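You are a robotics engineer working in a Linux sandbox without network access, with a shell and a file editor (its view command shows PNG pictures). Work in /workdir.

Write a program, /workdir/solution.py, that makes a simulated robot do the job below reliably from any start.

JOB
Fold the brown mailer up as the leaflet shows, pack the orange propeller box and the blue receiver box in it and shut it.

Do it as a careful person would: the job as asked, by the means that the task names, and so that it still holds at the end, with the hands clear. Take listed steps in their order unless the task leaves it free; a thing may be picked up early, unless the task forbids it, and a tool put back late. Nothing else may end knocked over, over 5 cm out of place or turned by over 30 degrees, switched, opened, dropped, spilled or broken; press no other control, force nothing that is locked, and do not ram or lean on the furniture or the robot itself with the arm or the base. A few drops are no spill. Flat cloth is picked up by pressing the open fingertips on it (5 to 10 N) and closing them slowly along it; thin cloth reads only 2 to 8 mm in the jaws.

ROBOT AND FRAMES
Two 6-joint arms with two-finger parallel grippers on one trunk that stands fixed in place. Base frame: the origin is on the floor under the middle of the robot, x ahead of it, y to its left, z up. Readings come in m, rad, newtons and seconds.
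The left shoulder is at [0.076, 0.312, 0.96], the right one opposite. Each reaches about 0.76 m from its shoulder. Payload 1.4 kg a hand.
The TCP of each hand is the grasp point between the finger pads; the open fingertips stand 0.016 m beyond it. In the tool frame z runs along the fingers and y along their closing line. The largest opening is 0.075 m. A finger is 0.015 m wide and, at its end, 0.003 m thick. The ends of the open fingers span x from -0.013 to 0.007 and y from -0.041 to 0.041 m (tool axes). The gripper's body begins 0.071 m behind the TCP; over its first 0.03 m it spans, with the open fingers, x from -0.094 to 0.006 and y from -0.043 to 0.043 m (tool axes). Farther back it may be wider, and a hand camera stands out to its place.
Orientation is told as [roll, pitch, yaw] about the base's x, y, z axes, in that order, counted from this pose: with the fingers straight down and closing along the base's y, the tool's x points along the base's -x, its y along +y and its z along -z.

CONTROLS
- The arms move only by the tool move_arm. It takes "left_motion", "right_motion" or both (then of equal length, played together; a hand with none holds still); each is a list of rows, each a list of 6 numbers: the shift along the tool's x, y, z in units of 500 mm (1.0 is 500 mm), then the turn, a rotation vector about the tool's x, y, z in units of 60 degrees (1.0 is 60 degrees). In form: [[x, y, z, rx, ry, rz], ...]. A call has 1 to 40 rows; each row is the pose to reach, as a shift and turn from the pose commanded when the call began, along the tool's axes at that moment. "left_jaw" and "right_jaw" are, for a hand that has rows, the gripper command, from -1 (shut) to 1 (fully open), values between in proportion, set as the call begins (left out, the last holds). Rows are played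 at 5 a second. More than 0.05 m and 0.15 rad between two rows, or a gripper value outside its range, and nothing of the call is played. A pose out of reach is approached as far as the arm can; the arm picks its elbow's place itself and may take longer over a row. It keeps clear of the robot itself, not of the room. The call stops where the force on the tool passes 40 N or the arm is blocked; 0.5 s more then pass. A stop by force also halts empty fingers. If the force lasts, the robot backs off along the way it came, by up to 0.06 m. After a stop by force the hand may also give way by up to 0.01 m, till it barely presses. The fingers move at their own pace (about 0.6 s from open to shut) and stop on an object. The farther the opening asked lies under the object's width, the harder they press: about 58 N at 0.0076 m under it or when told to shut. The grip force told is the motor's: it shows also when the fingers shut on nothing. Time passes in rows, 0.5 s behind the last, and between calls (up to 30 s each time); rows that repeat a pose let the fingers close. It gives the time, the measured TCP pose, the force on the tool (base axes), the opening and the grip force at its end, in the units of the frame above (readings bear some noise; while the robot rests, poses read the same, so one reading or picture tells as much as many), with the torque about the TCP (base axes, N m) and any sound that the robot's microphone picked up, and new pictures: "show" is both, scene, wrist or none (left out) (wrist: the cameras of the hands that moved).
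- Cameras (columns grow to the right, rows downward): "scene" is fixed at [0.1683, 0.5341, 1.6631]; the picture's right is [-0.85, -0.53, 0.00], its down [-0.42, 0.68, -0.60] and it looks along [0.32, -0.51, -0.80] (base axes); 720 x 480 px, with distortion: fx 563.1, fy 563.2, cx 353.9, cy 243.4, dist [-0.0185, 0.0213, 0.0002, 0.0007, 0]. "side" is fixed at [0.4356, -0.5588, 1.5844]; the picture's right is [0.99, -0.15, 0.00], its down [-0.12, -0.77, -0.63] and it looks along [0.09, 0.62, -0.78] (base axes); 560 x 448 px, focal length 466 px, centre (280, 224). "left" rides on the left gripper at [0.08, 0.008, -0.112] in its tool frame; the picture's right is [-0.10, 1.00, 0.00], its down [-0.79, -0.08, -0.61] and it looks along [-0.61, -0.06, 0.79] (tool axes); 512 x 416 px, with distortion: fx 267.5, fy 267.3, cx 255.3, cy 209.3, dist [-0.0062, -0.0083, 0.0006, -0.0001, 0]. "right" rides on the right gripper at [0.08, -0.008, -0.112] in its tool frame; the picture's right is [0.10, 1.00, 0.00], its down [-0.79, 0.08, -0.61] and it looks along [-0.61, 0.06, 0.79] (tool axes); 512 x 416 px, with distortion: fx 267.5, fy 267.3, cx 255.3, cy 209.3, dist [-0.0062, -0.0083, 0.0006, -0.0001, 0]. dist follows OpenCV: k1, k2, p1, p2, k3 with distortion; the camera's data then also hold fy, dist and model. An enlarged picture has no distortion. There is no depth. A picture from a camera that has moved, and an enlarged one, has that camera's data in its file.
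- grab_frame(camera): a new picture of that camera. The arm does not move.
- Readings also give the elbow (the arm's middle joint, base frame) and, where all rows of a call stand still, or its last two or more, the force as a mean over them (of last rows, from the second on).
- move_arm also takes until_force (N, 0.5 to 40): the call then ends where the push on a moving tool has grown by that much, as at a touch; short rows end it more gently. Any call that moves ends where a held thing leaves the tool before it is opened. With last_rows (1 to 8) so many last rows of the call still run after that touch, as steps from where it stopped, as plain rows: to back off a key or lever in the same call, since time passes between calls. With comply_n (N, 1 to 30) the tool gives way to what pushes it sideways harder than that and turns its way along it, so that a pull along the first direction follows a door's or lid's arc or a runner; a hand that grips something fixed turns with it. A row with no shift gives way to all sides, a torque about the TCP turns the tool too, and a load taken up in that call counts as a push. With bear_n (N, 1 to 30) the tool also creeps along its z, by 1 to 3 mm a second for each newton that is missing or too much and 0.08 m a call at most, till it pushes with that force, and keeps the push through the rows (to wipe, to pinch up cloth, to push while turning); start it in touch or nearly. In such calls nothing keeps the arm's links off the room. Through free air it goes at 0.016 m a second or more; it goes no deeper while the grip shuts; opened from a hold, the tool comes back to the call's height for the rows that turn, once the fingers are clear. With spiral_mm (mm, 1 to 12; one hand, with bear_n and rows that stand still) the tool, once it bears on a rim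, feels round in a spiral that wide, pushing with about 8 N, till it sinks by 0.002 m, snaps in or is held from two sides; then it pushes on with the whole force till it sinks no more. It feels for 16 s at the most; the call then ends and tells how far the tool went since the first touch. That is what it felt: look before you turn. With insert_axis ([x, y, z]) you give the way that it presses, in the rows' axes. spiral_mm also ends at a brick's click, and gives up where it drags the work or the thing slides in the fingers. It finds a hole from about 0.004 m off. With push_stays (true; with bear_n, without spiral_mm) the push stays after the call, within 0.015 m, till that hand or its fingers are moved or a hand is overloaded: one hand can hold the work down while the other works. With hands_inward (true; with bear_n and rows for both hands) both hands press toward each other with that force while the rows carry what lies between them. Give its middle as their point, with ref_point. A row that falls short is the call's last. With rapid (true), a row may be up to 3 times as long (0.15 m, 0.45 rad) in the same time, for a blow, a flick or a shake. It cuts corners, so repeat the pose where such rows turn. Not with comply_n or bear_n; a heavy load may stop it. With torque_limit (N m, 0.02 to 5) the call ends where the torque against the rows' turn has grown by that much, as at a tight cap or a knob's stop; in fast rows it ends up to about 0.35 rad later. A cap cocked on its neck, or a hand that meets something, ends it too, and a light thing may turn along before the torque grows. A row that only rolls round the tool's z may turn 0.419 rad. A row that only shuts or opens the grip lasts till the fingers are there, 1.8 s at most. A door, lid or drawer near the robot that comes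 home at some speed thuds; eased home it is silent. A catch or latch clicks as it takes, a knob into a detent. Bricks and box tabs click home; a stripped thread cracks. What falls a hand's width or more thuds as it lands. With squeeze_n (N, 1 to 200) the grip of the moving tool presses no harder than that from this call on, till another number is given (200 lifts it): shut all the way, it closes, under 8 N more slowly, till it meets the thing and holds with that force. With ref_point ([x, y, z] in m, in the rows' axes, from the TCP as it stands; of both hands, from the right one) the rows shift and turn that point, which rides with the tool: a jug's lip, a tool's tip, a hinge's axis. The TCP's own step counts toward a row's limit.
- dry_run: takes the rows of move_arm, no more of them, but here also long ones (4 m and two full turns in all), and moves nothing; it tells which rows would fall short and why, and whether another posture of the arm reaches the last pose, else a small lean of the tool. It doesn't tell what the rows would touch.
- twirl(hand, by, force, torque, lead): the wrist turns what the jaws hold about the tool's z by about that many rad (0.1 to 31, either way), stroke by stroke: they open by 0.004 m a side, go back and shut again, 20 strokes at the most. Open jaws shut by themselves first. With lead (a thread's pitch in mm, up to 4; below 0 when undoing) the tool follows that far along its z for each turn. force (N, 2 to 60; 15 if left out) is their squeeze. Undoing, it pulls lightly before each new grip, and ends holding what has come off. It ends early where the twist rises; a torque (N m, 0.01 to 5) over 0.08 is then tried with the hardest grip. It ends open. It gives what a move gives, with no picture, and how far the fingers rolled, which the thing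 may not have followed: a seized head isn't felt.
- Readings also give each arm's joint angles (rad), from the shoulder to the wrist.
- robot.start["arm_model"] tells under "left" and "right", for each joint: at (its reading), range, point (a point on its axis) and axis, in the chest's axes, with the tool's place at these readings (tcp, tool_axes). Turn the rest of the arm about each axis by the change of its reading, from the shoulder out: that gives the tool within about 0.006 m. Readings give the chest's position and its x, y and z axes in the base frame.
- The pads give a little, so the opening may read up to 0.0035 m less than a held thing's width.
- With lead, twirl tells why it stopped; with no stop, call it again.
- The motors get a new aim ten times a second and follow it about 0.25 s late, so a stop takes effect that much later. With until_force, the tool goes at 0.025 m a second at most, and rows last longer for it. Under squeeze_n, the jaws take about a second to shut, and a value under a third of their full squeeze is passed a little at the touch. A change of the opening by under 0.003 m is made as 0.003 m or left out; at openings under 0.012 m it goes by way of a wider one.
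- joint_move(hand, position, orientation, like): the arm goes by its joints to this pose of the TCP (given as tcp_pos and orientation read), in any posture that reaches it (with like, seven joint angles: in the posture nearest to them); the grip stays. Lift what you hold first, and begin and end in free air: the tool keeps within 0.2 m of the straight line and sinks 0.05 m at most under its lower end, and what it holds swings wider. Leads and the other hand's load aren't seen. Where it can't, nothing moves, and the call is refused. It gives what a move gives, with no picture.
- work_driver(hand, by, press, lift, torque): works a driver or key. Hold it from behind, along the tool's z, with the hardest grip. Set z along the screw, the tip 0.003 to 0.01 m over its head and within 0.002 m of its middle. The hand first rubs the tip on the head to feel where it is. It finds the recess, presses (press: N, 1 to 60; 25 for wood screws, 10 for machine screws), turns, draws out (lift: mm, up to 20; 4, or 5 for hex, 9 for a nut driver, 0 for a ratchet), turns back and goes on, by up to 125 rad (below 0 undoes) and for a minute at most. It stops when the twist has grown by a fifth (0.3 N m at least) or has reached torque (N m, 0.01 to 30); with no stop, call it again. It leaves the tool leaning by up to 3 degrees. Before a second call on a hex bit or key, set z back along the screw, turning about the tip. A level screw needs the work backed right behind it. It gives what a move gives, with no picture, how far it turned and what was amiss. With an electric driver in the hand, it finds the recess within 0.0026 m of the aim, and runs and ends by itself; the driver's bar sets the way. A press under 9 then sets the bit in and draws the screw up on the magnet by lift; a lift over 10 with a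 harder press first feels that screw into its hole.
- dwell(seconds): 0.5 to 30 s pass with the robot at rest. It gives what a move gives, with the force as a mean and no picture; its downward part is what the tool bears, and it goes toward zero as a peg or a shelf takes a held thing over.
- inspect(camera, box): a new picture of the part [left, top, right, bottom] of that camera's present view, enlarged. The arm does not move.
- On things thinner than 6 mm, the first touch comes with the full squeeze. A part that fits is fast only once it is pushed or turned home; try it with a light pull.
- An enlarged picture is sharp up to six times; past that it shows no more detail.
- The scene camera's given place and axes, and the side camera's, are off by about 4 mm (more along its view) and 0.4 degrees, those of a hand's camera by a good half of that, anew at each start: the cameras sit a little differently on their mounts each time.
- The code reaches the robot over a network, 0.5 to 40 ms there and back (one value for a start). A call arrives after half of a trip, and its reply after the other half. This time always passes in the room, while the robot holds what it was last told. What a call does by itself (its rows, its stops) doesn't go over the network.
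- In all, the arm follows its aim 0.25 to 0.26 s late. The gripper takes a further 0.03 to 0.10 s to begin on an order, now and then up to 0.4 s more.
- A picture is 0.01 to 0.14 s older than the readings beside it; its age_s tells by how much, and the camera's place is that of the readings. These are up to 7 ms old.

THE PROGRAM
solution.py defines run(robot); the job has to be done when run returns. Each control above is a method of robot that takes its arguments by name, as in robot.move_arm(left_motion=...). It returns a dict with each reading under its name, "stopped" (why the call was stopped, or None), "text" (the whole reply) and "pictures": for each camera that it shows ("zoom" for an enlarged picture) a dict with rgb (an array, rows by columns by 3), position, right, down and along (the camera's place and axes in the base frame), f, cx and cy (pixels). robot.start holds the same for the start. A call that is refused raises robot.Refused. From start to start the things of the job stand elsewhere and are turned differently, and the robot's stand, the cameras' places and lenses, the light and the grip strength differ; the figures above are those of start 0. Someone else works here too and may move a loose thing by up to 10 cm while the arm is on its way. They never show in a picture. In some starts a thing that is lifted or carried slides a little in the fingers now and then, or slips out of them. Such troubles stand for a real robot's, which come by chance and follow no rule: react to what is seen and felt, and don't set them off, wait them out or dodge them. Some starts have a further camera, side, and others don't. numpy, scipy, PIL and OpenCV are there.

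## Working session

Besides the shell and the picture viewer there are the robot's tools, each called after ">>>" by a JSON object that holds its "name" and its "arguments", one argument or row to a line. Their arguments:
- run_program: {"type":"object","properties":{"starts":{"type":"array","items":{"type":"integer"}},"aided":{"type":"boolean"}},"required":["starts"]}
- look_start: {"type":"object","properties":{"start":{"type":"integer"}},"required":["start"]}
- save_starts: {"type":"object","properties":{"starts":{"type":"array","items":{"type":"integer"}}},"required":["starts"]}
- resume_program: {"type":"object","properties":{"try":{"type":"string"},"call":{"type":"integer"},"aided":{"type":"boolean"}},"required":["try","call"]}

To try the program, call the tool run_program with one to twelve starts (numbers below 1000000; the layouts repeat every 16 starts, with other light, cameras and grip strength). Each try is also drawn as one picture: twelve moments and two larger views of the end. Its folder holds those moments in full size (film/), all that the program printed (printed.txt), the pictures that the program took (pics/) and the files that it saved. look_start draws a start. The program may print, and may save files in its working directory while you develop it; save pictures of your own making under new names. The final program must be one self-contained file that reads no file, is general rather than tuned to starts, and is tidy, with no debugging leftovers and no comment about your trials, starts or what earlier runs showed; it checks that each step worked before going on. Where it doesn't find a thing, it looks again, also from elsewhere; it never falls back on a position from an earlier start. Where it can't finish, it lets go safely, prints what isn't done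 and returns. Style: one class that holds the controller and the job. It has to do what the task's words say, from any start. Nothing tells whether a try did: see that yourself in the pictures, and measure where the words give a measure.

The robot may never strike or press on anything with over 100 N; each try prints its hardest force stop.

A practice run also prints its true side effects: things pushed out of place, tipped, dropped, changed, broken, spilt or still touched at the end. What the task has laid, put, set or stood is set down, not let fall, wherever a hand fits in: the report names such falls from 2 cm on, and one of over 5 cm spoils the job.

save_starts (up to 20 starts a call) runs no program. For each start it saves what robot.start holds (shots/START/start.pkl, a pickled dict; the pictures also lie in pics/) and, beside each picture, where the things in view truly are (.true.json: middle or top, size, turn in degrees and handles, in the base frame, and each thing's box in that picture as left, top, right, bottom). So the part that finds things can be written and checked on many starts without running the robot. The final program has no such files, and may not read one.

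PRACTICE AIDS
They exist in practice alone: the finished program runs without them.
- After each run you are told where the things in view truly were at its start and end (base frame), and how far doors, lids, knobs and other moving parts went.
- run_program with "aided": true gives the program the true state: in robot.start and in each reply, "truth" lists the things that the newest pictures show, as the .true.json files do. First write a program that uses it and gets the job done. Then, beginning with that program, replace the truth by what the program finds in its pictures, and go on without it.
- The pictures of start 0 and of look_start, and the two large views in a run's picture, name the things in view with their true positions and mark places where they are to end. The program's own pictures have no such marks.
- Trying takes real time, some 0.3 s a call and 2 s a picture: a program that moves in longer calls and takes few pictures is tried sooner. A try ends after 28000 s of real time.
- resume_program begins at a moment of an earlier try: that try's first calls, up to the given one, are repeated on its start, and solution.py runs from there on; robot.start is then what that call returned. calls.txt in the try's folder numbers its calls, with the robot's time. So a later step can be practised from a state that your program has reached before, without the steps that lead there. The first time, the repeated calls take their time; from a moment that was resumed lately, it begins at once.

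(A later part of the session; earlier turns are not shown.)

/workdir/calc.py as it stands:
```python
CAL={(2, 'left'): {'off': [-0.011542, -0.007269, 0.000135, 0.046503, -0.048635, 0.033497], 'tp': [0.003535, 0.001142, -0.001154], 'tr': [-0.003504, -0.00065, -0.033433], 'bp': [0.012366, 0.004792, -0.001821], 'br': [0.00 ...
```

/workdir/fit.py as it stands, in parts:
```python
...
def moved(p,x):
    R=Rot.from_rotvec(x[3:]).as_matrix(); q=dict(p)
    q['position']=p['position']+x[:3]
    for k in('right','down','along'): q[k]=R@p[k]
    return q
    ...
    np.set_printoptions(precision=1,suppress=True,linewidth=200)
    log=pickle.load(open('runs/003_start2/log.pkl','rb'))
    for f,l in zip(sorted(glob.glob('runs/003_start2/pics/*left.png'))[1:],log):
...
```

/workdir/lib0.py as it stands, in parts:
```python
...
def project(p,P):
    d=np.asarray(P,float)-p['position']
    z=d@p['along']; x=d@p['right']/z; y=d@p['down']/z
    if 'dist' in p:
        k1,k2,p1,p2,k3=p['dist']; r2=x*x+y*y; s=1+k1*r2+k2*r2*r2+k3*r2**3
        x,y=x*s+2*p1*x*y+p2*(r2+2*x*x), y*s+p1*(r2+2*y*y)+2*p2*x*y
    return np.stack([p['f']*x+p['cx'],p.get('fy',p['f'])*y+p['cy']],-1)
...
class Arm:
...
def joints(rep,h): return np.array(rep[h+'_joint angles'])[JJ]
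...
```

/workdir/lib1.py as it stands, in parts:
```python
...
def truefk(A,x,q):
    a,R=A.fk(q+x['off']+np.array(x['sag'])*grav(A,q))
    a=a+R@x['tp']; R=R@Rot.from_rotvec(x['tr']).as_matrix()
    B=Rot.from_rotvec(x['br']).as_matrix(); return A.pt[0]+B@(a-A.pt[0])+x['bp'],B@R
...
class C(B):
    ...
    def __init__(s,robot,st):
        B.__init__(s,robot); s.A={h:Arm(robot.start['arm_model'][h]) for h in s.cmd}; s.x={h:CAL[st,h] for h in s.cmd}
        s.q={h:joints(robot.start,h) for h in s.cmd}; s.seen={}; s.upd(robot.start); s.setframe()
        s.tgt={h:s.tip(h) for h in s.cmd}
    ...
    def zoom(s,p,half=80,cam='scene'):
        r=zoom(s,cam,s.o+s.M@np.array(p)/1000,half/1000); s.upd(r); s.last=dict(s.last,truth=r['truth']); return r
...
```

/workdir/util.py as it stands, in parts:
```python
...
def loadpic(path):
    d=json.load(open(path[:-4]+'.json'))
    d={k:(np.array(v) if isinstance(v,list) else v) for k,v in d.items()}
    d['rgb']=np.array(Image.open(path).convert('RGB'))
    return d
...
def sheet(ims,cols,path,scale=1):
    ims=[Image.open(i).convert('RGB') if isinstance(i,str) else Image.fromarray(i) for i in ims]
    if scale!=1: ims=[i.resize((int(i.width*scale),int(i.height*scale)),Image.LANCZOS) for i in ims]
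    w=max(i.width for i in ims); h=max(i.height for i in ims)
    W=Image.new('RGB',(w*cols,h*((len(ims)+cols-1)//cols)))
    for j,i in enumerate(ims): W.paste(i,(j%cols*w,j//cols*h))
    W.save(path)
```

```bash
cd /workdir; cat > ov1.py <<'E'
from util import *
exec(open('lib0.py').read()+open('calc.py').read()+open('lib1.py').read())
from fit import moved
log=pickle.load(open('runs/003_start2/log.pkl','rb')); s=pickle.load(open('shots/2/start.pkl','rb')); A=Arm(s['arm_model']['left'])
fs=sorted(glob.glob('runs/003_start2/pics/*zoom.png'))[0::2]
ims=[]
for k in (0,2,4,5):
    p=moved(loadpic(fs[k]),np.r_[.0009,-.0041,-.004,np.radians([-.1,0,.1])]); l=log[k]; a,R=truefk(A,CAL[2,'left'],joints(l,'left')); w=l['left_grip_width']*500
    # rectify onto the finger's planes
    if k in(0,4):
        for y in ((-w,) if k==0 else (-w,w)):
            X,Z=np.meshgrid(np.arange(120,-140,-.4),np.arange(-200,40,.4)); P=a+np.stack([X,np.full_like(X,y),Z],-1)/1000@R.T
            uv=project(p,P).astype(np.float32); im=cv2.remap(p['rgb'],uv[...,0],uv[...,1],cv2.INTER_CUBIC); im=(255*(im/255.)**.6).astype(np.uint8)
            for x in range(-140,121,20):
                cv2.putText(im,str(x),(int((120-x)*2.5)-8,10),0,.35,(255,255,0))
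                for z in range(-200,40,20): cv2.circle(im,(int((120-x)*2.5),int((z+200)*2.5)),1,(255,0,0),-1); cv2.putText(im,str(z),(0,int((z+200)*2.5)),0,.35,(255,255,0))
            ims.append(im)
    if k==5:
            X,Z=np.meshgrid(np.arange(120,-140,-.4),np.arange(-200,40,.4)); P=a+np.stack([-90+(Z+60).clip(0,80)*1.1,X,Z],-1)/1000@R.T
            uv=project(p,P).astype(np.float32); im=cv2.remap(p['rgb'],uv[...,0],uv[...,1],cv2.INTER_CUBIC); im=(255*(im/255.)**.6).astype(np.uint8)
            for x in range(-140,121,20):
                cv2.putText(im,str(x),(int((120-x)*2.5)-8,10),0,.35,(255,255,0))
                for z in range(-200,40,20): cv2.circle(im,(int((120-x)*2.5),int((z+200)*2.5)),1,(255,0,0),-1); cv2.putText(im,str(z),(0,int((z+200)*2.5)),0,.35,(255,255,0))
            ims.append(im)
sheet(ims,2,'v/a.png')
E
python3 ov1.py
```

```text
(no output)
```

View /workdir/v/a.png

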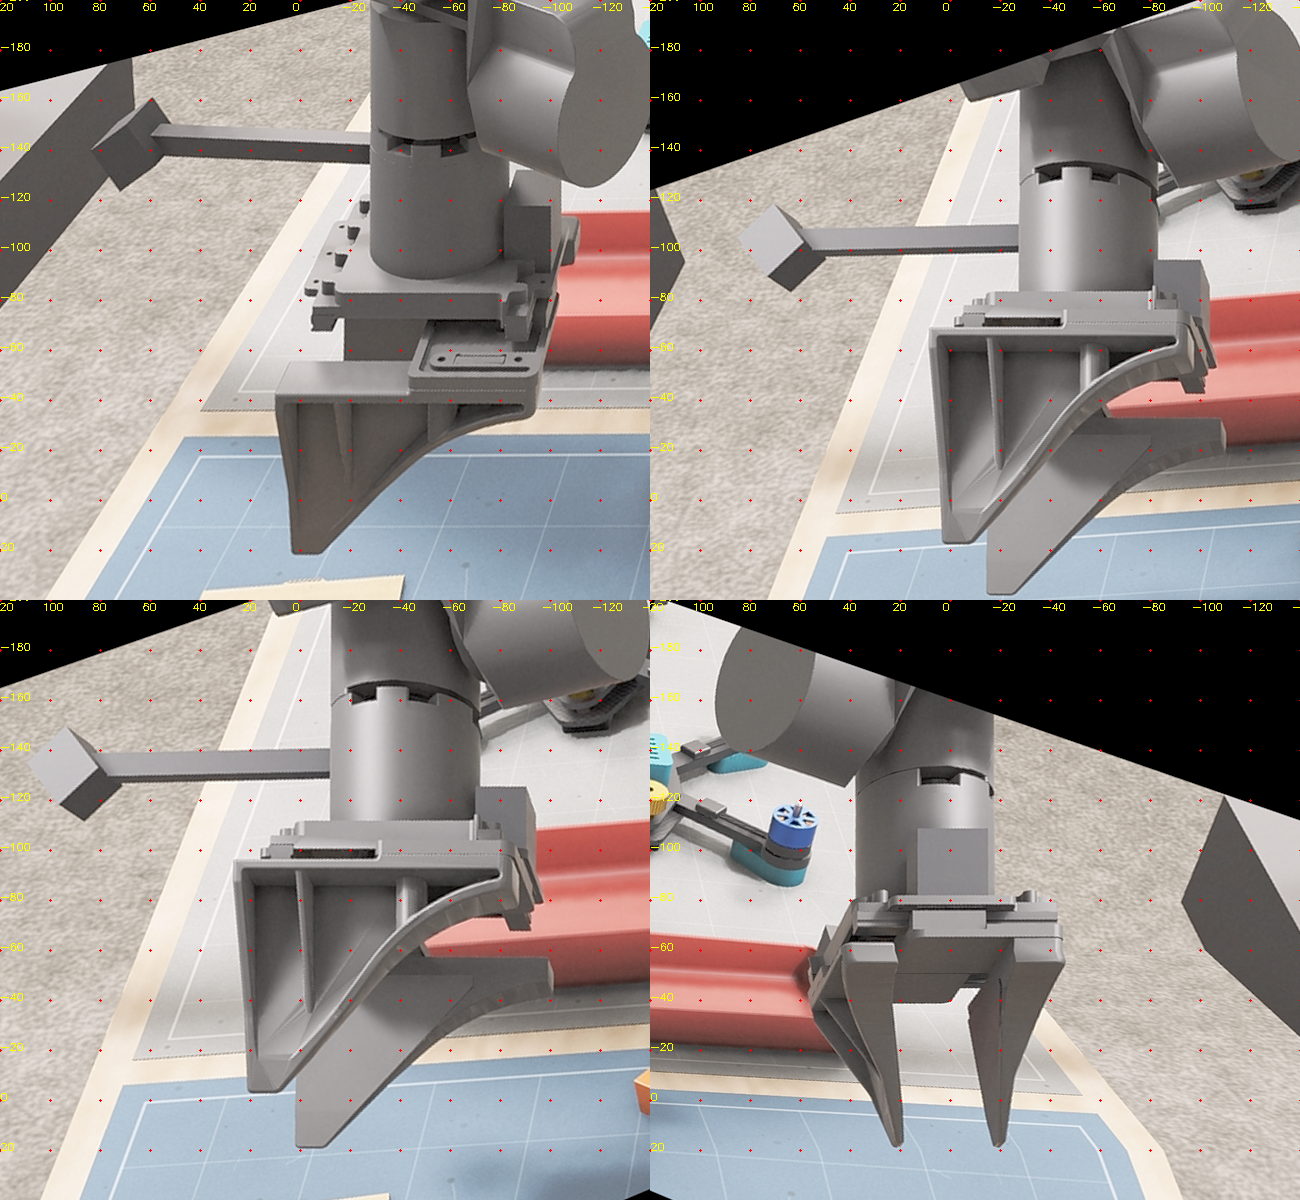

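```bash
cd /workdir; ls; cat lib0.py; cat lib1.py; cat e4.py
```

```text
cal.pkl
cal1.py
cal2.py
cal3.py
calc.py
e1.py
e2.py
e3.py
e4.py
fit.py
kin.py
lib0.py
lib1.py
ov1.py
pics
runs
shots
solution.py
start0
util.py
v
import numpy as np, cv2, time, pickle
from scipy.spatial.transform import Rotation as Rot
np.set_printoptions(precision=4,suppress=True,linewidth=200)
R0=np.diag([-1.,1.,-1.])
def rpy(r,p,y): return Rot.from_euler('xyz',[r,p,y],degrees=True).as_matrix()@R0
def read_pose(rep,h): return np.array(rep[h+'_tcp_pos']),Rot.from_euler('xyz',rep[h+'_orientation']).as_matrix()@R0
class B:
    def __init__(s,robot):
        s.r=robot; s.last=robot.start
        s.cmd={h:read_pose(robot.start,h) for h in('left','right')}
    def rows(s,h,poses):
        p0,Ra=s.cmd[h]
        return [list(np.r_[Ra.T@(p-p0)/0.5,Rot.from_matrix(Ra.T@R).as_rotvec()/np.radians(60)]) for p,R in poses]
    def interp(s,a,b,n):
        rv=Rot.from_matrix(a[1].T@b[1]).as_rotvec()
        return [(a[0]+(b[0]-a[0])*k/n,a[1]@Rot.from_rotvec(rv*k/n).as_matrix()) for k in range(1,n+1)]
    def nsteps(s,a,b,step):
        return max(1,int(np.ceil(max(np.linalg.norm(b[0]-a[0])/step,Rot.from_matrix(a[1].T@b[1]).magnitude()/(step*3)))))
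    def play(s,paths,jaws={},**kw):
        n=max(len(p) for p in paths.values())
        paths={h:p+[p[-1]]*(n-len(p)) for h,p in paths.items()}
        for i in range(0,n,40):
            a={}
            for h,p in paths.items():
                a[h+'_motion']=s.rows(h,p[i:i+40])
                if h in jaws: a[h+'_jaw']=jaws[h]
            k=dict(kw)
            if i+40<n: k.pop('show',None)
            s.last=s.r.move_arm(**a,**k)
            for h,p in paths.items(): s.cmd[h]=p[i:i+40][-1]
            if not s.last['text'].startswith('time_s') and not s.last['stopped']: print('NOTE',s.last['text'].split('time_s')[0])
            if s.last['stopped']:
                print('STOP',s.last['stopped'][:60])
                if 'commanded pose is now the measured' in s.last['stopped']:
                    for h in paths: s.cmd[h]=read_pose(s.last,h)
                else: print(s.last['stopped'])
                break
        return s.last
    def go(s,step=0.03,jaws={},show=None,hold=0,kw={},**t):
        t={h:(np.array(v[0],float),v[1]) for h,v in t.items()}
        n=max(s.nsteps(s.cmd[h],t[h],step) for h in t)
        k=dict(kw)
        if show: k['show']=show
        return s.play({h:s.interp(s.cmd[h],t[h],n)+[t[h]]*hold for h in t},jaws,**k)
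    def rep(s,h,tag=''):
        p,R=read_pose(s.last,h); c=s.cmd[h]
        print(tag,h,'t',s.last['time_s'],'pos',p,'err mm',np.round((p-c[0])*1000,1),'rot',np.round(Rot.from_matrix(R@c[1].T).as_rotvec(degrees=True),1),'F',s.last[h+'_force'],'w',s.last[h+'_grip_width'])
def project(p,P):
    d=np.asarray(P,float)-p['position']
    z=d@p['along']; x=d@p['right']/z; y=d@p['down']/z
    if 'dist' in p:
        k1,k2,p1,p2,k3=p['dist']; r2=x*x+y*y; s=1+k1*r2+k2*r2*r2+k3*r2**3
        x,y=x*s+2*p1*x*y+p2*(r2+2*x*x), y*s+p1*(r2+2*y*y)+2*p2*x*y
    return np.stack([p['f']*x+p['cx'],p.get('fy',p['f'])*y+p['cy']],-1)
def zoom(b,cam,P,half):
    p=b.r.start['pictures'][cam]
    uv=project(p,P); r=p['f']*half/np.linalg.norm(np.array(P)-p['position'])
    H,W=p['rgb'].shape[:2]
    return b.r.inspect(camera=cam,box=[int(max(0,uv[0]-r)),int(max(0,uv[1]-r)),int(min(W,uv[0]+r)),int(min(H,uv[1]+r))])
JJ=[0,1,3,4,5,6]
def rotm(a,t):
    K=np.array([[0,-a[2],a[1]],[a[2],0,-a[0]],[-a[1],a[0],0]]); return np.eye(3)+np.sin(t)*K+(1-np.cos(t))*K@K
class Arm:
    def __init__(s,m,chest=(0,0,0.96)):
        s.at=np.array(m['at'])[JJ]; s.rng=np.array(m['range'])[JJ]; s.pt=np.array(m['point'])[JJ]+chest
        s.ax=np.array(m['axis'])[JJ]; s.ax/=np.linalg.norm(s.ax,axis=1)[:,None]
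        s.tcp=np.array(m['tcp'])+chest; s.R=Rot.from_matrix(np.array(m['tool_axes']).T).as_matrix()
    def fk(s,q,full=False):
        R=np.eye(3); t=np.zeros(3); pts=[]; axs=[]
        for i in range(6):
            pts.append(R@s.pt[i]+t); axs.append(R@s.ax[i])
            Q=rotm(s.ax[i],q[i]-s.at[i]); t=t+R@(s.pt[i]-Q@s.pt[i]); R=R@Q
        if full: return R@s.tcp+t,R@s.R,np.array(pts),np.array(axs)
        return R@s.tcp+t,R@s.R
    def ik(s,p,R,q0=None,it=0,lim=True):
        sg=np.sign(s.pt[0][1]); W=p-R@[0.044,0,0.1663]-[0.06,0.3*sg,0.96]; psi=np.arctan2(W[1],W[0])
        M=rotm([0,0,1],-psi)@R@R0; a=np.arcsin(np.clip(-M[1,2],-1,1)); phi=np.arctan2(M[0,2],M[2,2]); c=np.arctan2(M[1,0],M[1,1])
        r=np.hypot(W[0],W[1])-0.02+0.074*np.sin(phi); z=W[2]+0.074*np.cos(phi); L1,L2=0.264,np.hypot(.245,.06)
        ce=(r*r+z*z-L1*L1-L2*L2)/(2*L1*L2); e=np.arccos(np.clip(ce,-1,1))
        q2=np.arctan2(r,z)-np.arctan2(L2*np.sin(e),L1+L2*np.cos(e)); q3=e+np.arctan2(.06,.245)
        q=np.array([-sg*psi,q2,q3,phi+np.pi-q2-q3,np.pi/2+sg*a,sg*c])
        return q,max(0,ce-1)*0.13+max(0,-s.margin(q))*0.2
    def margin(s,q): return np.minimum(q-s.rng[:,0],s.rng[:,1]-q).min()
def joints(rep,h): return np.array(rep[h+'_joint angles'])[JJ]
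def things(rep): return {t['name'].replace('brown mailer ',''):t for t in rep['truth']}
def grav(A,q):
    a,R,pts,axs=A.fk(q,True)
    coms=[(pts[1]+pts[2])/2,(pts[2]+pts[3])/2,pts[4],pts[5],a+R@[-0.04,0,-0.08]]; ms=[1.5,1.0,.45,.4,.6]; first=[1,2,3,4,5]
    return np.array([sum(np.cross(c-pts[i],[0,0,-9.8*m])@axs[i] for c,m,f in zip(coms,ms,first) if f>=i) for i in range(6)])
def truefk(A,x,q):
    a,R=A.fk(q+x['off']+np.array(x['sag'])*grav(A,q))
    a=a+R@x['tp']; R=R@Rot.from_rotvec(x['tr']).as_matrix()
    B=Rot.from_rotvec(x['br']).as_matrix(); return A.pt[0]+B@(a-A.pt[0])+x['bp'],B@R
def unit(v): v=np.array(v,float); return v/np.linalg.norm(v)
def frame(z,y=None,x=None):
    z=unit(z)
    if y is not None: y=unit(np.array(y)-z*(z@y)); x=np.cross(y,z)
    else: x=unit(np.array(x)-z*(z@x)); y=np.cross(z,x)
    return np.c_[x,y,z]
class C(B):
    """poses are true fingertip poses in the mailer frame (mm)"""
    def __init__(s,robot,st):
        B.__init__(s,robot); s.A={h:Arm(robot.start['arm_model'][h]) for h in s.cmd}; s.x={h:CAL[st,h] for h in s.cmd}
        s.q={h:joints(robot.start,h) for h in s.cmd}; s.seen={}; s.upd(robot.start); s.setframe()
        s.tgt={h:s.tip(h) for h in s.cmd}
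    def upd(s,r):
        s.seen.update(things(r))
    def setframe(s):
        m=s.seen['brown mailer']; s.o=np.r_[m['centre'][:2],0.74]; s.M=Rot.from_euler('z',m['yaw'],degrees=True).as_matrix()
    def tip(s,h):
        a,R=truefk(s.A[h],s.x[h],joints(s.last,h)); return s.M.T@(a+R@[0,0,0.016]-s.o)*1000,s.M.T@R
    def tocmd(s,h,p,R):
        R=s.M@R; p=s.o+s.M@np.array(p)/1000-R@[0,0,0.016]; a,Ra=p,R; A=s.A[h]
        for _ in range(3):
            q,e=A.ik(a,Ra,s.q[h],it=20); s.q[h]=q; f,F=A.fk(q); t,T=truefk(A,s.x[h],q)
            a=p-(t-f); Ra=R@T.T@F
        if e>2e-3: raise Exception(('IK short',h,round(e,3),np.degrees(q).round()))
        return a,Ra
    def mv(s,step=20,jaws={},hold=2,show=None,kw={},**w):
        paths={}
        w={h:(v if isinstance(v,list) else [v]) for h,v in w.items()}
        for h,ws in w.items():
            P=[]
            for p,R in ws:
                t=(np.array(p,float),R); a=s.tgt[h]
                n=max(1,int(np.ceil(max(np.linalg.norm(t[0]-a[0])/step,Rot.from_matrix(a[1].T@R).magnitude()/min(0.13,step*0.01)))))
                P+=s.interp(a,t,n); s.tgt[h]=t
            P=[s.tocmd(h,*x) for x in P]; paths[h]=P+[P[-1]]*hold
        k=dict(kw)
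        if show: k['show']=show
        r=s.play(paths,jaws,**k); s.upd(r)
        if r['stopped']:
            for h in paths: s.tgt[h]=s.tip(h)
        return r
    def say(s,tag,h,*parts):
        p,R=s.tip(h); t=things(s.last)
        print(tag,h[0],'tip',p.round(1),'err',(p-s.tgt[h][0]).round(1),'F',(s.M.T@s.last[h+'_force']).round(1),'w',round(s.last[h+'_grip_width']*1000,1),[t[k]['now'] if k in t else None for k in parts],
          *([ (s.M.T@(t['brown mailer']['centre']-s.o)*1000).round().astype(int),t['brown mailer']['yaw'],t['brown mailer']['tilt']] if 'brown mailer' in t else []))
    def zoom(s,p,half=80,cam='scene'):
        r=zoom(s,cam,s.o+s.M@np.array(p)/1000,half/1000); s.upd(r); s.last=dict(s.last,truth=r['truth']); return r
    def touch(s,h,p,R,f=3.0,step=1.0,lim=18,v=False):
        p=np.array(p,float)
        for k in range(lim):
            s.mv(**{h:(p,R)},hold=1)
            if v: s.say('  t',h)
            if s.last[h+'_force'][2]>f and s.tip(h)[0][2]-p[2]>0.8: break
            p[2]-=step
        return p
def run(robot):
    b=C(robot,2)
    Rr=frame([-.55,0,-1],x=[0,-1,0]); P=('front wall','left front ear')
    X=-28; w=30
    b.mv(right=[([X+10,0,120],Rr),([X+10,0,14],Rr)],jaws={'right':-1},step=35)
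    pr=b.touch('right',[X+10,0,6],Rr,f=12); b.say('hold','right')
    def lower(p,tilt):
        t=np.radians(tilt); R=frame([0.15,np.sin(t),-np.cos(t)],y=[0,np.cos(t),np.sin(t)])
        return np.array(p)+R[:,1]*w/2,R
    def pose(th,r):
        t=np.radians(th); tilt=np.interp(th,[0,5,25,60,90,150],[18,18,40,35,20,0])
        return lower([X,-51-r*np.cos(t),1.5+r*np.sin(t)],tilt)
    p,R=lower([X,-111,5],18)
    b.mv(left=[(p+[0,0,60],R),(p+[0,0,3],R)],jaws={'left':w/37.5-1},step=35)
    p=b.touch('left',p,R,f=6); b.say('down','left'); p[2]=b.tip('left')[0][2]-1
    b.mv(left=(p+[0,15,0.5],R),step=2); b.say('push','left')
    cur=0
    for top in (5,10,20,30,45,60,90,110,130,150):
        rr=lambda a:np.interp(a,[0,30,70],[45,43,42])
        b.mv(left=[pose(a,rr(a)) for a in np.arange(cur+5,top+1,5)],step=3,hold=3); b.zoom([-20,-50,20]); b.say(f'{top} on','left',*P)
        if top==30 and b.seen['front wall']['now']<10: return
        if top<90: cur=top; continue
        cur=top-65
        b.mv(left=[pose(a,42) for a in np.arange(top-5,cur-1,-5)],step=5); b.zoom([-20,-50,20]); b.say(f'{top} off','left',*P)
        robot.dwell(seconds=10); b.zoom([-20,-50,20]); b.say(f'{top} 10s','left',*P)
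```

```bash
cd /workdir; cat util.py fit.py; cat cal2.py; cat cal3.py; cat calc.py; ls runs
```

```text
import json,pickle,numpy as np,cv2,glob,os
from PIL import Image
def loadpic(path):
    d=json.load(open(path[:-4]+'.json'))
    d={k:(np.array(v) if isinstance(v,list) else v) for k,v in d.items()}
    d['rgb']=np.array(Image.open(path).convert('RGB'))
    return d
def project(p,P):
    d=np.asarray(P,float)-p['position']
    z=d@p['along']; x=d@p['right']/z; y=d@p['down']/z
    if 'dist' in p:
        k1,k2,p1,p2,k3=p['dist']; r2=x*x+y*y; s=1+k1*r2+k2*r2*r2+k3*r2**3
        x,y=x*s+2*p1*x*y+p2*(r2+2*x*x), y*s+p1*(r2+2*y*y)+2*p2*x*y
    return np.stack([p['f']*x+p['cx'],p.get('fy',p['f'])*y+p['cy']],-1)
def ortho(p,o,yaw,xr,yr,res,z=0.742):
    xs=np.arange(xr[0],xr[1],res); ys=np.arange(yr[1],yr[0],-res)
    X,Y=np.meshgrid(xs,ys); c,s=np.cos(yaw),np.sin(yaw)
    P=np.stack([o[0]+c*X-s*Y,o[1]+s*X+c*Y,np.full_like(X,z)],-1)
    uv=project(p,P).astype(np.float32)
    return cv2.remap(p['rgb'],uv[...,0],uv[...,1],cv2.INTER_CUBIC)
def truth(i):
    th={}
    for f in glob.glob(f'shots/{i}/pics/*.true.json'):
        for t in json.load(open(f))['things']: th[t['name']]=t
    return th
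def sheet(ims,cols,path,scale=1):
    ims=[Image.open(i).convert('RGB') if isinstance(i,str) else Image.fromarray(i) for i in ims]
    if scale!=1: ims=[i.resize((int(i.width*scale),int(i.height*scale)),Image.LANCZOS) for i in ims]
    w=max(i.width for i in ims); h=max(i.height for i in ims)
    W=Image.new('RGB',(w*cols,h*((len(ims)+cols-1)//cols)))
    for j,i in enumerate(ims): W.paste(i,(j%cols*w,j//cols*h))
    W.save(path)
from util import *
from scipy.spatial.transform import Rotation as Rot
from scipy.optimize import least_squares
from scipy.ndimage import map_coordinates
HALF=[(0,-97.8),(5.2,-99.2),(9.1,-103),(10.5,-108.2),(84,-108.2),(84,-107),(106,-106),(130.5,-91.5),(130.5,-57),(127,-53),(131,-52),(143.5,-52),(143.5,-49.3),(203.6,-46.3),(203.6,46.3),(143.5,49.3),(143.5,52),(131,52),(127,53),(130.5,57),(130.5,91.5),(106,106),(84,107),(84,110.5),(92,114),(100,120),(110,130),(120,142.5),(127,154),(127,187),(78,204.5),(78,208.5),(74,208.5),(74,238),(72.3,247),(67.5,254),(60.5,259),(52,260.5)]
OUT=np.array(HALF+[(-x,y) for x,y in HALF[::-1][:-1]],float)/1000
def samples(poly,step=0.005,minlen=0.008):
    P=[];T=[]
    for a,b in zip(poly,np.roll(poly,-1,0)):
        L=np.linalg.norm(b-a)
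        if L<minlen: continue
        n=max(1,int(L/step))
        for k in range(n): P.append(a+(b-a)*(0.15+0.7*(k+.5)/n if L<0.03 else (0.003+(L-0.006)*(k+.5)/n)/L)); T.append((b-a)/L)
    return np.array(P),np.array(T)
def warm(rgb):
    f=rgb.astype(np.float32); return (f[...,0]-f[...,2])/(f.sum(-1)+30)
def moved(p,x):
    R=Rot.from_rotvec(x[3:]).as_matrix(); q=dict(p)
    q['position']=p['position']+x[:3]
    for k in('right','down','along'): q[k]=R@p[k]
    return q
def edges(p,P,T,rng,W,Lin):
    uv=project(p,P); t=project(p,P+T*1e-3)-uv; t/=np.linalg.norm(t,axis=1)[:,None]
    n=np.c_[-t[:,1],t[:,0]]  # outward
    s=np.arange(-rng-3,rng+3.1,0.5)
    Q=uv[:,None]+n[:,None]*s[None,:,None]
    w=map_coordinates(W,[Q[...,1],Q[...,0]],order=1,cval=np.nan)
    l=map_coordinates(Lin,[Q[...,1],Q[...,0]],order=1,cval=np.nan)
    g=np.nan_to_num(l[:,:-2]-l[:,2:])[:,5:-5]
    ok=(w[:,:-12]>0.07)&(w[:,12:]<-0.03)
    g=np.where(ok,g,0); k=g.argmax(1); good=g.max(1)>4
    d=np.zeros(len(P))
    for i in np.where(good)[0]:
        a=max(0,k[i]-3); gg=np.maximum(g[i,a:k[i]+4],0); d[i]=(gg*s[6:-6][a:k[i]+4]).sum()/gg.sum()
    return uv+n*d[:,None],n,good
def fitcam(p,o,yaw,rngs=(25,12,6,3)):
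    P2,T2=samples(OUT); c,s=np.cos(yaw),np.sin(yaw); R=np.array([[c,-s],[s,c]])
    P=np.c_[P2@R.T+o[:2],np.full(len(P2),0.7415)]; T=np.c_[T2@R.T,np.zeros(len(P2))]
    W=warm(p['rgb']); Lin=p['rgb'][...,0].astype(np.float32); x=np.zeros(6)
    for r in rngs:
        E,n,g=edges(moved(p,x),P,T,r,W,Lin)
        f=lambda x:np.r_[((project(moved(p,x),P[g])-E[g])*n[g]).sum(1),x[:3]/0.02,x[3:]/0.1]
        x=least_squares(f,x,loss='soft_l1' if r>6 else 'cauchy',f_scale=max(.5,r/6),x_scale=0.01).x
    res=f(x)[:-6]
    return x,g,res,P2
if __name__=='__main__':
    np.set_printoptions(precision=1,suppress=True,linewidth=200)
    log=pickle.load(open('runs/003_start2/log.pkl','rb'))
    for f,l in zip(sorted(glob.glob('runs/003_start2/pics/*left.png'))[1:],log):
        p=loadpic(f); x,g,res,_=fitcam(p,np.array([0.392,-0.06]),np.radians(-84))
        tcp=np.array(l['left_tcp_pos']); d=p['position']+x[:3]+Rot.from_rotvec(x[3:]).apply(tcp-p['position'])-tcp
        print(f[-12:],x[:3]*1000,np.degrees(x[3:]),g.sum(),round(np.median(abs(res)),2),'tcp err',d*1000)
    for c in ('scene','side'):
        p=loadpic(f'runs/003_start2/pics/000_{c}.png'); x,g,res,_=fitcam(p,np.array([0.392,-0.06]),np.radians(-84));print(c,x[:3]*1000,np.degrees(x[3:]),g.sum(),round(np.median(abs(res)),2))
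from fit import *
from lib0 import *
np.set_printoptions(precision=1,suppress=True,linewidth=200)
D=pickle.load(open('cal.pkl','rb'))
def grav(A,q):
    a,R,pts,axs=A.fk(q,True)
    coms=[(pts[1]+pts[2])/2,(pts[2]+pts[3])/2,pts[4],pts[5],a+R@[-0.04,0,-0.08]]; ms=[1.5,1.0,.45,.4,.6]; first=[1,2,3,4,5]
    return np.array([sum(np.cross(c-pts[i],[0,0,-9.8*m])@axs[i] for c,m,f in zip(coms,ms,first) if f>=i) for i in range(6)])
def model(A,l,x,use):
    q=joints(l,l['h']); a0,R0_=A.fk(q); tcp,Rr=read_pose(l,l['h'])
    dq=x['off']+x['sag']*l['g']+x['gain']*(q-l['qm'])+x['back']*l['dir']
    a,R,pts,axs=A.fk(q+dq,True)
    for i in range(5): a=a+x['len'][i]*(pts[i+1]-pts[i])/np.linalg.norm(pts[i+1]-pts[i])
    a=a+(tcp-a0); R=R@R0_.T@Rr
    a=a+R@x['tp']; R=R@Rot.from_rotvec(x['tr']).as_matrix()
    B=Rot.from_rotvec(x['br']).as_matrix(); a=A.pt[0]+B@(a-A.pt[0])+x['bp']; R=B@R
    return a,R
SZ=dict(off=(6,.05),sag=(6,.01),gain=(6,.01),back=(6,.005),len=(5,.002),tp=(3,.01),tr=(3,.05),bp=(3,.01),br=(3,.03))
for use in (['off'],['off','tp','tr'],['off','bp','br'],['off','tp','tr','bp','br'],['off','tp','tr','bp','br','sag'],['off','tp','tr','bp','br','sag','back'],list(SZ)):
  print(use)
  for st,(am,m,log) in D.items():
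    for h in('left','right'):
        A=Arm(am[h]); L=[l for l in log if l['h']==h]
        for i,l in enumerate(L): l['dir']=np.sign(joints(l,h)-joints(L[i-1],h))*(i>0)
        L=[l for l in L if l['ok']]
        for l in L: l['g']=grav(A,joints(l,h)); l['qm']=np.mean([joints(l,h) for l in L],0)
        def un(v):
            x={k:np.zeros(n) for k,(n,s) in SZ.items()}; i=0
            for k in use: x[k]=v[i:i+SZ[k][0]]*SZ[k][1]; i+=SZ[k][0]
            return x
        def f(v):
            x=un(v); r=[]
            for l in L:
                a,R=model(A,l,x,use); r.append(np.r_[(a-l['true'][0])/0.001,Rot.from_matrix(R@l['true'][1].T).as_rotvec()/0.004])
            return np.r_[np.ravel(r),v]
        n=sum(SZ[k][0] for k in use); v=least_squares(f,np.zeros(n),loss='soft_l1').x; r=f(v)[:-n].reshape(-1,6)
        x=un(v)
        print('  ',st,h,len(L),'rms mm',np.sqrt((r[:,:3]**2).mean(0)),'deg',np.degrees(np.sqrt((r[:,3:]**2).mean(0))*.004), *([k+str(x[k]*(1000 if k in('len','tp','bp') else 57.3)) for k in use] if len(use)in(6,) else []))
exec(open('cal2.py').read().split('for use in')[0])
use=['off','tp','tr','bp','br','sag']; res={}
for st,(am,m,log) in D.items():
    for h in('left','right'):
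        A=Arm(am[h]); L=[l for l in log if l['h']==h and l['ok']]
        for l in L: l['g']=grav(A,joints(l,h)); l['qm']=0; l['dir']=0
        def un(v):
            x={k:np.zeros(n) for k,(n,s) in SZ.items()}; i=0
            for k in use: x[k]=v[i:i+SZ[k][0]]*SZ[k][1]; i+=SZ[k][0]
            return x
        def f(v):
            x=un(v); r=[]
            for l in L:
                a,R=model(A,l,x,use); r.append(np.r_[(a-l['true'][0])/0.001,Rot.from_matrix(R@l['true'][1].T).as_rotvec()/0.004])
            return np.r_[np.ravel(r),v]
        n=sum(SZ[k][0] for k in use); v=least_squares(f,np.zeros(n),loss='cauchy').x
        res[st,h]={k:un(v)[k].round(6).tolist() for k in use}
open('calc.py','w').write('CAL='+repr(res)+'\n')
CAL={(2, 'left'): {'off': [-0.011542, -0.007269, 0.000135, 0.046503, -0.048635, 0.033497], 'tp': [0.003535, 0.001142, -0.001154], 'tr': [-0.003504, -0.00065, -0.033433], 'bp': [0.012366, 0.004792, -0.001821], 'br': [0.008159, -0.009732, 0.003412], 'sag': [-0.0, 0.00098, 0.001123, 0.005844, 0.004043, 4e-05]}, (2, 'right'): {'off': [0.001727, 0.003532, -0.006871, 0.046814, 0.011456, -0.002601], 'tp': [0.003684, -0.002812, -0.004571], 'tr': [0.001459, 0.001147, -0.001163], 'bp': [0.010455, 0.000695, -0.003892], 'br': [-0.000366, -0.014766, 0.000482], 'sag': [0.0, 0.000521, 0.001586, 0.008748, 0.017227, -0.000181]}, (10, 'left'): {'off': [-0.001274, 0.001131, 0.021093, 0.007682, -0.008655, 0.00879], 'tp': [-0.001681, 0.000658, 0.000265], 'tr': [-0.003529, -0.000398, -0.009783], 'bp': [0.007524, 0.000453, -0.003687], 'br': [0.005508, -0.032096, 0.000191], 'sag': [-0.0, 0.000818, 0.000926, 0.005133, 0.00471, -0.00014]}, (10, 'right'): {'off': [0.003432, -0.001283, -0.009141, 0.021778, 0.002216, 0.014807], 'tp': [-0.000124, 0.001653, 0.001537], 'tr': [0.000443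, -0.000271, 0.013243], 'bp': [0.00551, -0.001277, -0.002672], 'br': [-0.006482, -0.012566, 0.001167], 'sag': [-0.0, 0.00079, 0.000728, 0.010946, 0.00628, 0.00021]}, (15, 'left'): {'off': [-0.007815, -0.007183, -0.000814, 0.022419, -0.04766, -0.006953], 'tp': [-0.000722, 0.002354, 0.000698], 'tr': [0.002939, -0.004469, 0.005247], 'bp': [0.008911, 0.003203, -0.002206], 'br': [0.00926, -0.009612, 0.002966], 'sag': [0.0, 0.000555, 0.00184, 0.008161, 0.009612, 3.8e-05]}, (15, 'right'): {'off': [0.000329, -0.014538, 0.005088, -0.001612, 0.004932, 0.00228], 'tp': [0.002343, 0.001077, -0.006838], 'tr': [-0.006483, -0.001768, 0.001112], 'bp': [-5.7e-05, 0.000414, -0.003832], 'br': [-0.006475, -0.009714, 0.00031], 'sag': [0.0, 0.000891, 0.000231, 0.008868, 0.005215, -1.3e-05]}}
002_start0
003_start2
004_start10
004_start15
004_start2
005_start15
006_start2
007_start2
008_start2
009_start2
010_start2
011_start2
012_start2
013_start2
014_start2
015_start2
016_start2
017_start2
```

View /workdir/start0/pics/000_scene.png

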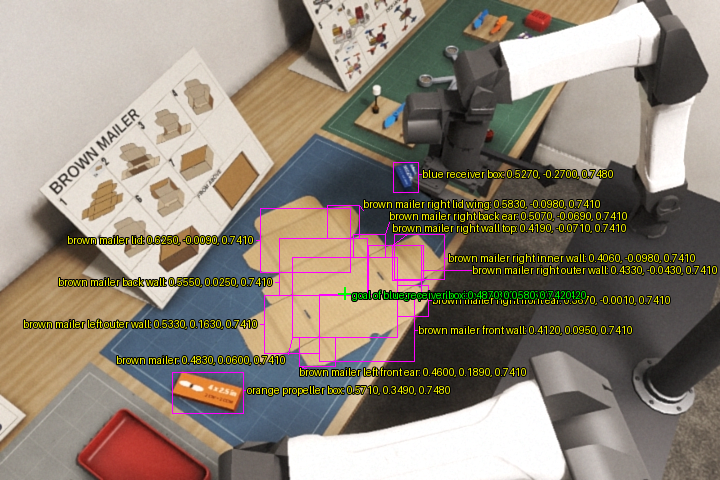

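```bash
cd /workdir; ls v runs/017_start2 runs/017_start2/pics; cat runs/017_start2/printed.txt
```

```text
runs/017_start2:
calls.txt
film
film.png
pics
printed.txt
solution.py

runs/017_start2/pics:
000_left.json
000_left.png
000_right.json
000_right.png
000_scene.json
000_scene.png
000_side.json
000_side.png
022_zoom.json
022_zoom.png
024_zoom.json
024_zoom.png
026_zoom.json
026_zoom.png
029_zoom.json
029_zoom.png

v:
a.png
all0.png
all1.png
b.png
c.png
hold r tip [-20.5  -0.9   3.4] err [-2.5 -0.9  8.4] F [ 4.9  1.  13.3] w 0.0 [] [0 0 1] -84.0 0
down l tip [ -6.5 -88.5  23.8] err [21.5  8.2 14.2] F [-5.6 -7.1 17.3] w 30.0 [] [0 0 1] -84.0 0
push l tip [-15.3 -86.6  28.9] err [12.7 -4.8  5.6] F [-1.7 -7.8 10.9] w 29.6 [] [-2  3  1] -84.0 0
5 on l tip [-10.3 -83.   20.6] err [17.7 -1.8 10.6] F [-6.3 -9.9 16.1] w 29.6 [0.3, 0.0] [-2  5  1] -84.0 0
10 on l tip [-12.6 -77.9  24.1] err [15.4  3.   8.9] F [-3.6 -6.1 11.2] w 30.0 [0.3, 0.0] [-2  6  1] -84.0 0
20 on l tip [-23.3 -76.1  30.9] err [4.7 3.6 5.9] F [-2.7  0.3  5.2] w 30.4 [0.3, 0.0] [-2  6  1] -84.0 0
30 on l tip [-28.  -76.5  31.9] err [ 0.   0.1 -0.6] F [-0.8  0.5 -0.7] w 30.0 [0.3, 0.0] [-2  6  1] -84.0 0
```

```bash
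cd /workdir; cat ov1.py | head -50; ls -la runs/002_start0/pics pics | head -60; python3 -c "
from PIL import Image
import glob
for f in sorted(glob.glob('runs/002_start0/pics/*zoom.png')): print(f,Image.open(f).size)"
```

```text
from util import *
exec(open('lib0.py').read()+open('calc.py').read()+open('lib1.py').read())
from fit import moved
log=pickle.load(open('runs/003_start2/log.pkl','rb')); s=pickle.load(open('shots/2/start.pkl','rb')); A=Arm(s['arm_model']['left'])
fs=sorted(glob.glob('runs/003_start2/pics/*zoom.png'))[0::2]
ims=[]
for k in (0,2,4,5):
    p=moved(loadpic(fs[k]),np.r_[.0009,-.0041,-.004,np.radians([-.1,0,.1])]); l=log[k]; a,R=truefk(A,CAL[2,'left'],joints(l,'left')); w=l['left_grip_width']*500
    # rectify onto the finger's planes
    if k in(0,4):
        for y in ((-w,) if k==0 else (-w,w)):
            X,Z=np.meshgrid(np.arange(120,-140,-.4),np.arange(-200,40,.4)); P=a+np.stack([X,np.full_like(X,y),Z],-1)/1000@R.T
            uv=project(p,P).astype(np.float32); im=cv2.remap(p['rgb'],uv[...,0],uv[...,1],cv2.INTER_CUBIC); im=(255*(im/255.)**.6).astype(np.uint8)
            for x in range(-140,121,20):
                cv2.putText(im,str(x),(int((120-x)*2.5)-8,10),0,.35,(255,255,0))
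                for z in range(-200,40,20): cv2.circle(im,(int((120-x)*2.5),int((z+200)*2.5)),1,(255,0,0),-1); cv2.putText(im,str(z),(0,int((z+200)*2.5)),0,.35,(255,255,0))
            ims.append(im)
    if k==5:
            X,Z=np.meshgrid(np.arange(120,-140,-.4),np.arange(-200,40,.4)); P=a+np.stack([-90+(Z+60).clip(0,80)*1.1,X,Z],-1)/1000@R.T
            uv=project(p,P).astype(np.float32); im=cv2.remap(p['rgb'],uv[...,0],uv[...,1],cv2.INTER_CUBIC); im=(255*(im/255.)**.6).astype(np.uint8)
            for x in range(-140,121,20):
                cv2.putText(im,str(x),(int((120-x)*2.5)-8,10),0,.35,(255,255,0))
                for z in range(-200,40,20): cv2.circle(im,(int((120-x)*2.5),int((z+200)*2.5)),1,(255,0,0),-1); cv2.putText(im,str(z),(0,int((z+200)*2.5)),0,.35,(255,255,0))
            ims.append(im)
sheet(ims,2,'v/a.png')
pics:
total 8
drwxr-xr-x 2 agent agent 4096 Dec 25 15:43 .
drwxr-xr-x 7 agent agent 4096 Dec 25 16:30 ..

runs/002_start0/pics:
total 4832
drwxr-xr-x 2 agent agent   4096 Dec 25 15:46 .
drwxr-xr-x 4 agent agent   4096 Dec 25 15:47 ..
-rw-r--r-- 1 agent agent    279 Jan  1  1970 000_left.json
-rw-r--r-- 1 agent agent 317476 Jan  1  1970 000_left.png
-rw-r--r-- 1 agent agent    279 Jan  1  1970 000_right.json
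-rw-r--r-- 1 agent agent 322111 Jan  1  1970 000_right.png
-rw-r--r-- 1 agent agent    277 Jan  1  1970 000_scene.json
-rw-r--r-- 1 agent agent 553417 Jan  1  1970 000_scene.png
-rw-r--r-- 1 agent agent    196 Jan  1  1970 000_side.json
-rw-r--r-- 1 agent agent 396489 Jan  1  1970 000_side.png
-rw-r--r-- 1 agent agent    200 Jan  1  1970 001_zoom.json
-rw-r--r-- 1 agent agent 558530 Jan  1  1970 001_zoom.png
-rw-r--r-- 1 agent agent    201 Jan  1  1970 002_zoom.json
-rw-r--r-- 1 agent agent 561892 Jan  1  1970 002_zoom.png
-rw-r--r-- 1 agent agent    201 Jan  1  1970 003_zoom.json
-rw-r--r-- 1 agent agent 528328 Jan  1  1970 003_zoom.png
-rw-r--r-- 1 agent agent    201 Jan  1  1970 004_zoom.json
-rw-r--r-- 1 agent agent 545921 Jan  1  1970 004_zoom.png
-rw-r--r-- 1 agent agent    201 Jan  1  1970 005_zoom.json
-rw-r--r-- 1 agent agent 563619 Jan  1  1970 005_zoom.png
-rw-r--r-- 1 agent agent    200 Jan  1  1970 006_zoom.json
-rw-r--r-- 1 agent agent 532271 Jan  1  1970 006_zoom.png
runs/002_start0/pics/001_zoom.png (720, 482)
runs/002_start0/pics/002_zoom.png (720, 482)
runs/002_start0/pics/003_zoom.png (720, 482)
runs/002_start0/pics/004_zoom.png (720, 482)
runs/002_start0/pics/005_zoom.png (720, 482)
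runs/002_start0/pics/006_zoom.png (720, 482)
```

```bash
cd /workdir; python3 -c "
from util import *
sheet(sorted(glob.glob('runs/002_start0/pics/*zoom.png'))[:4],2,'v/b.png')"; python3 ov1.py
```

```text
(no output)
```

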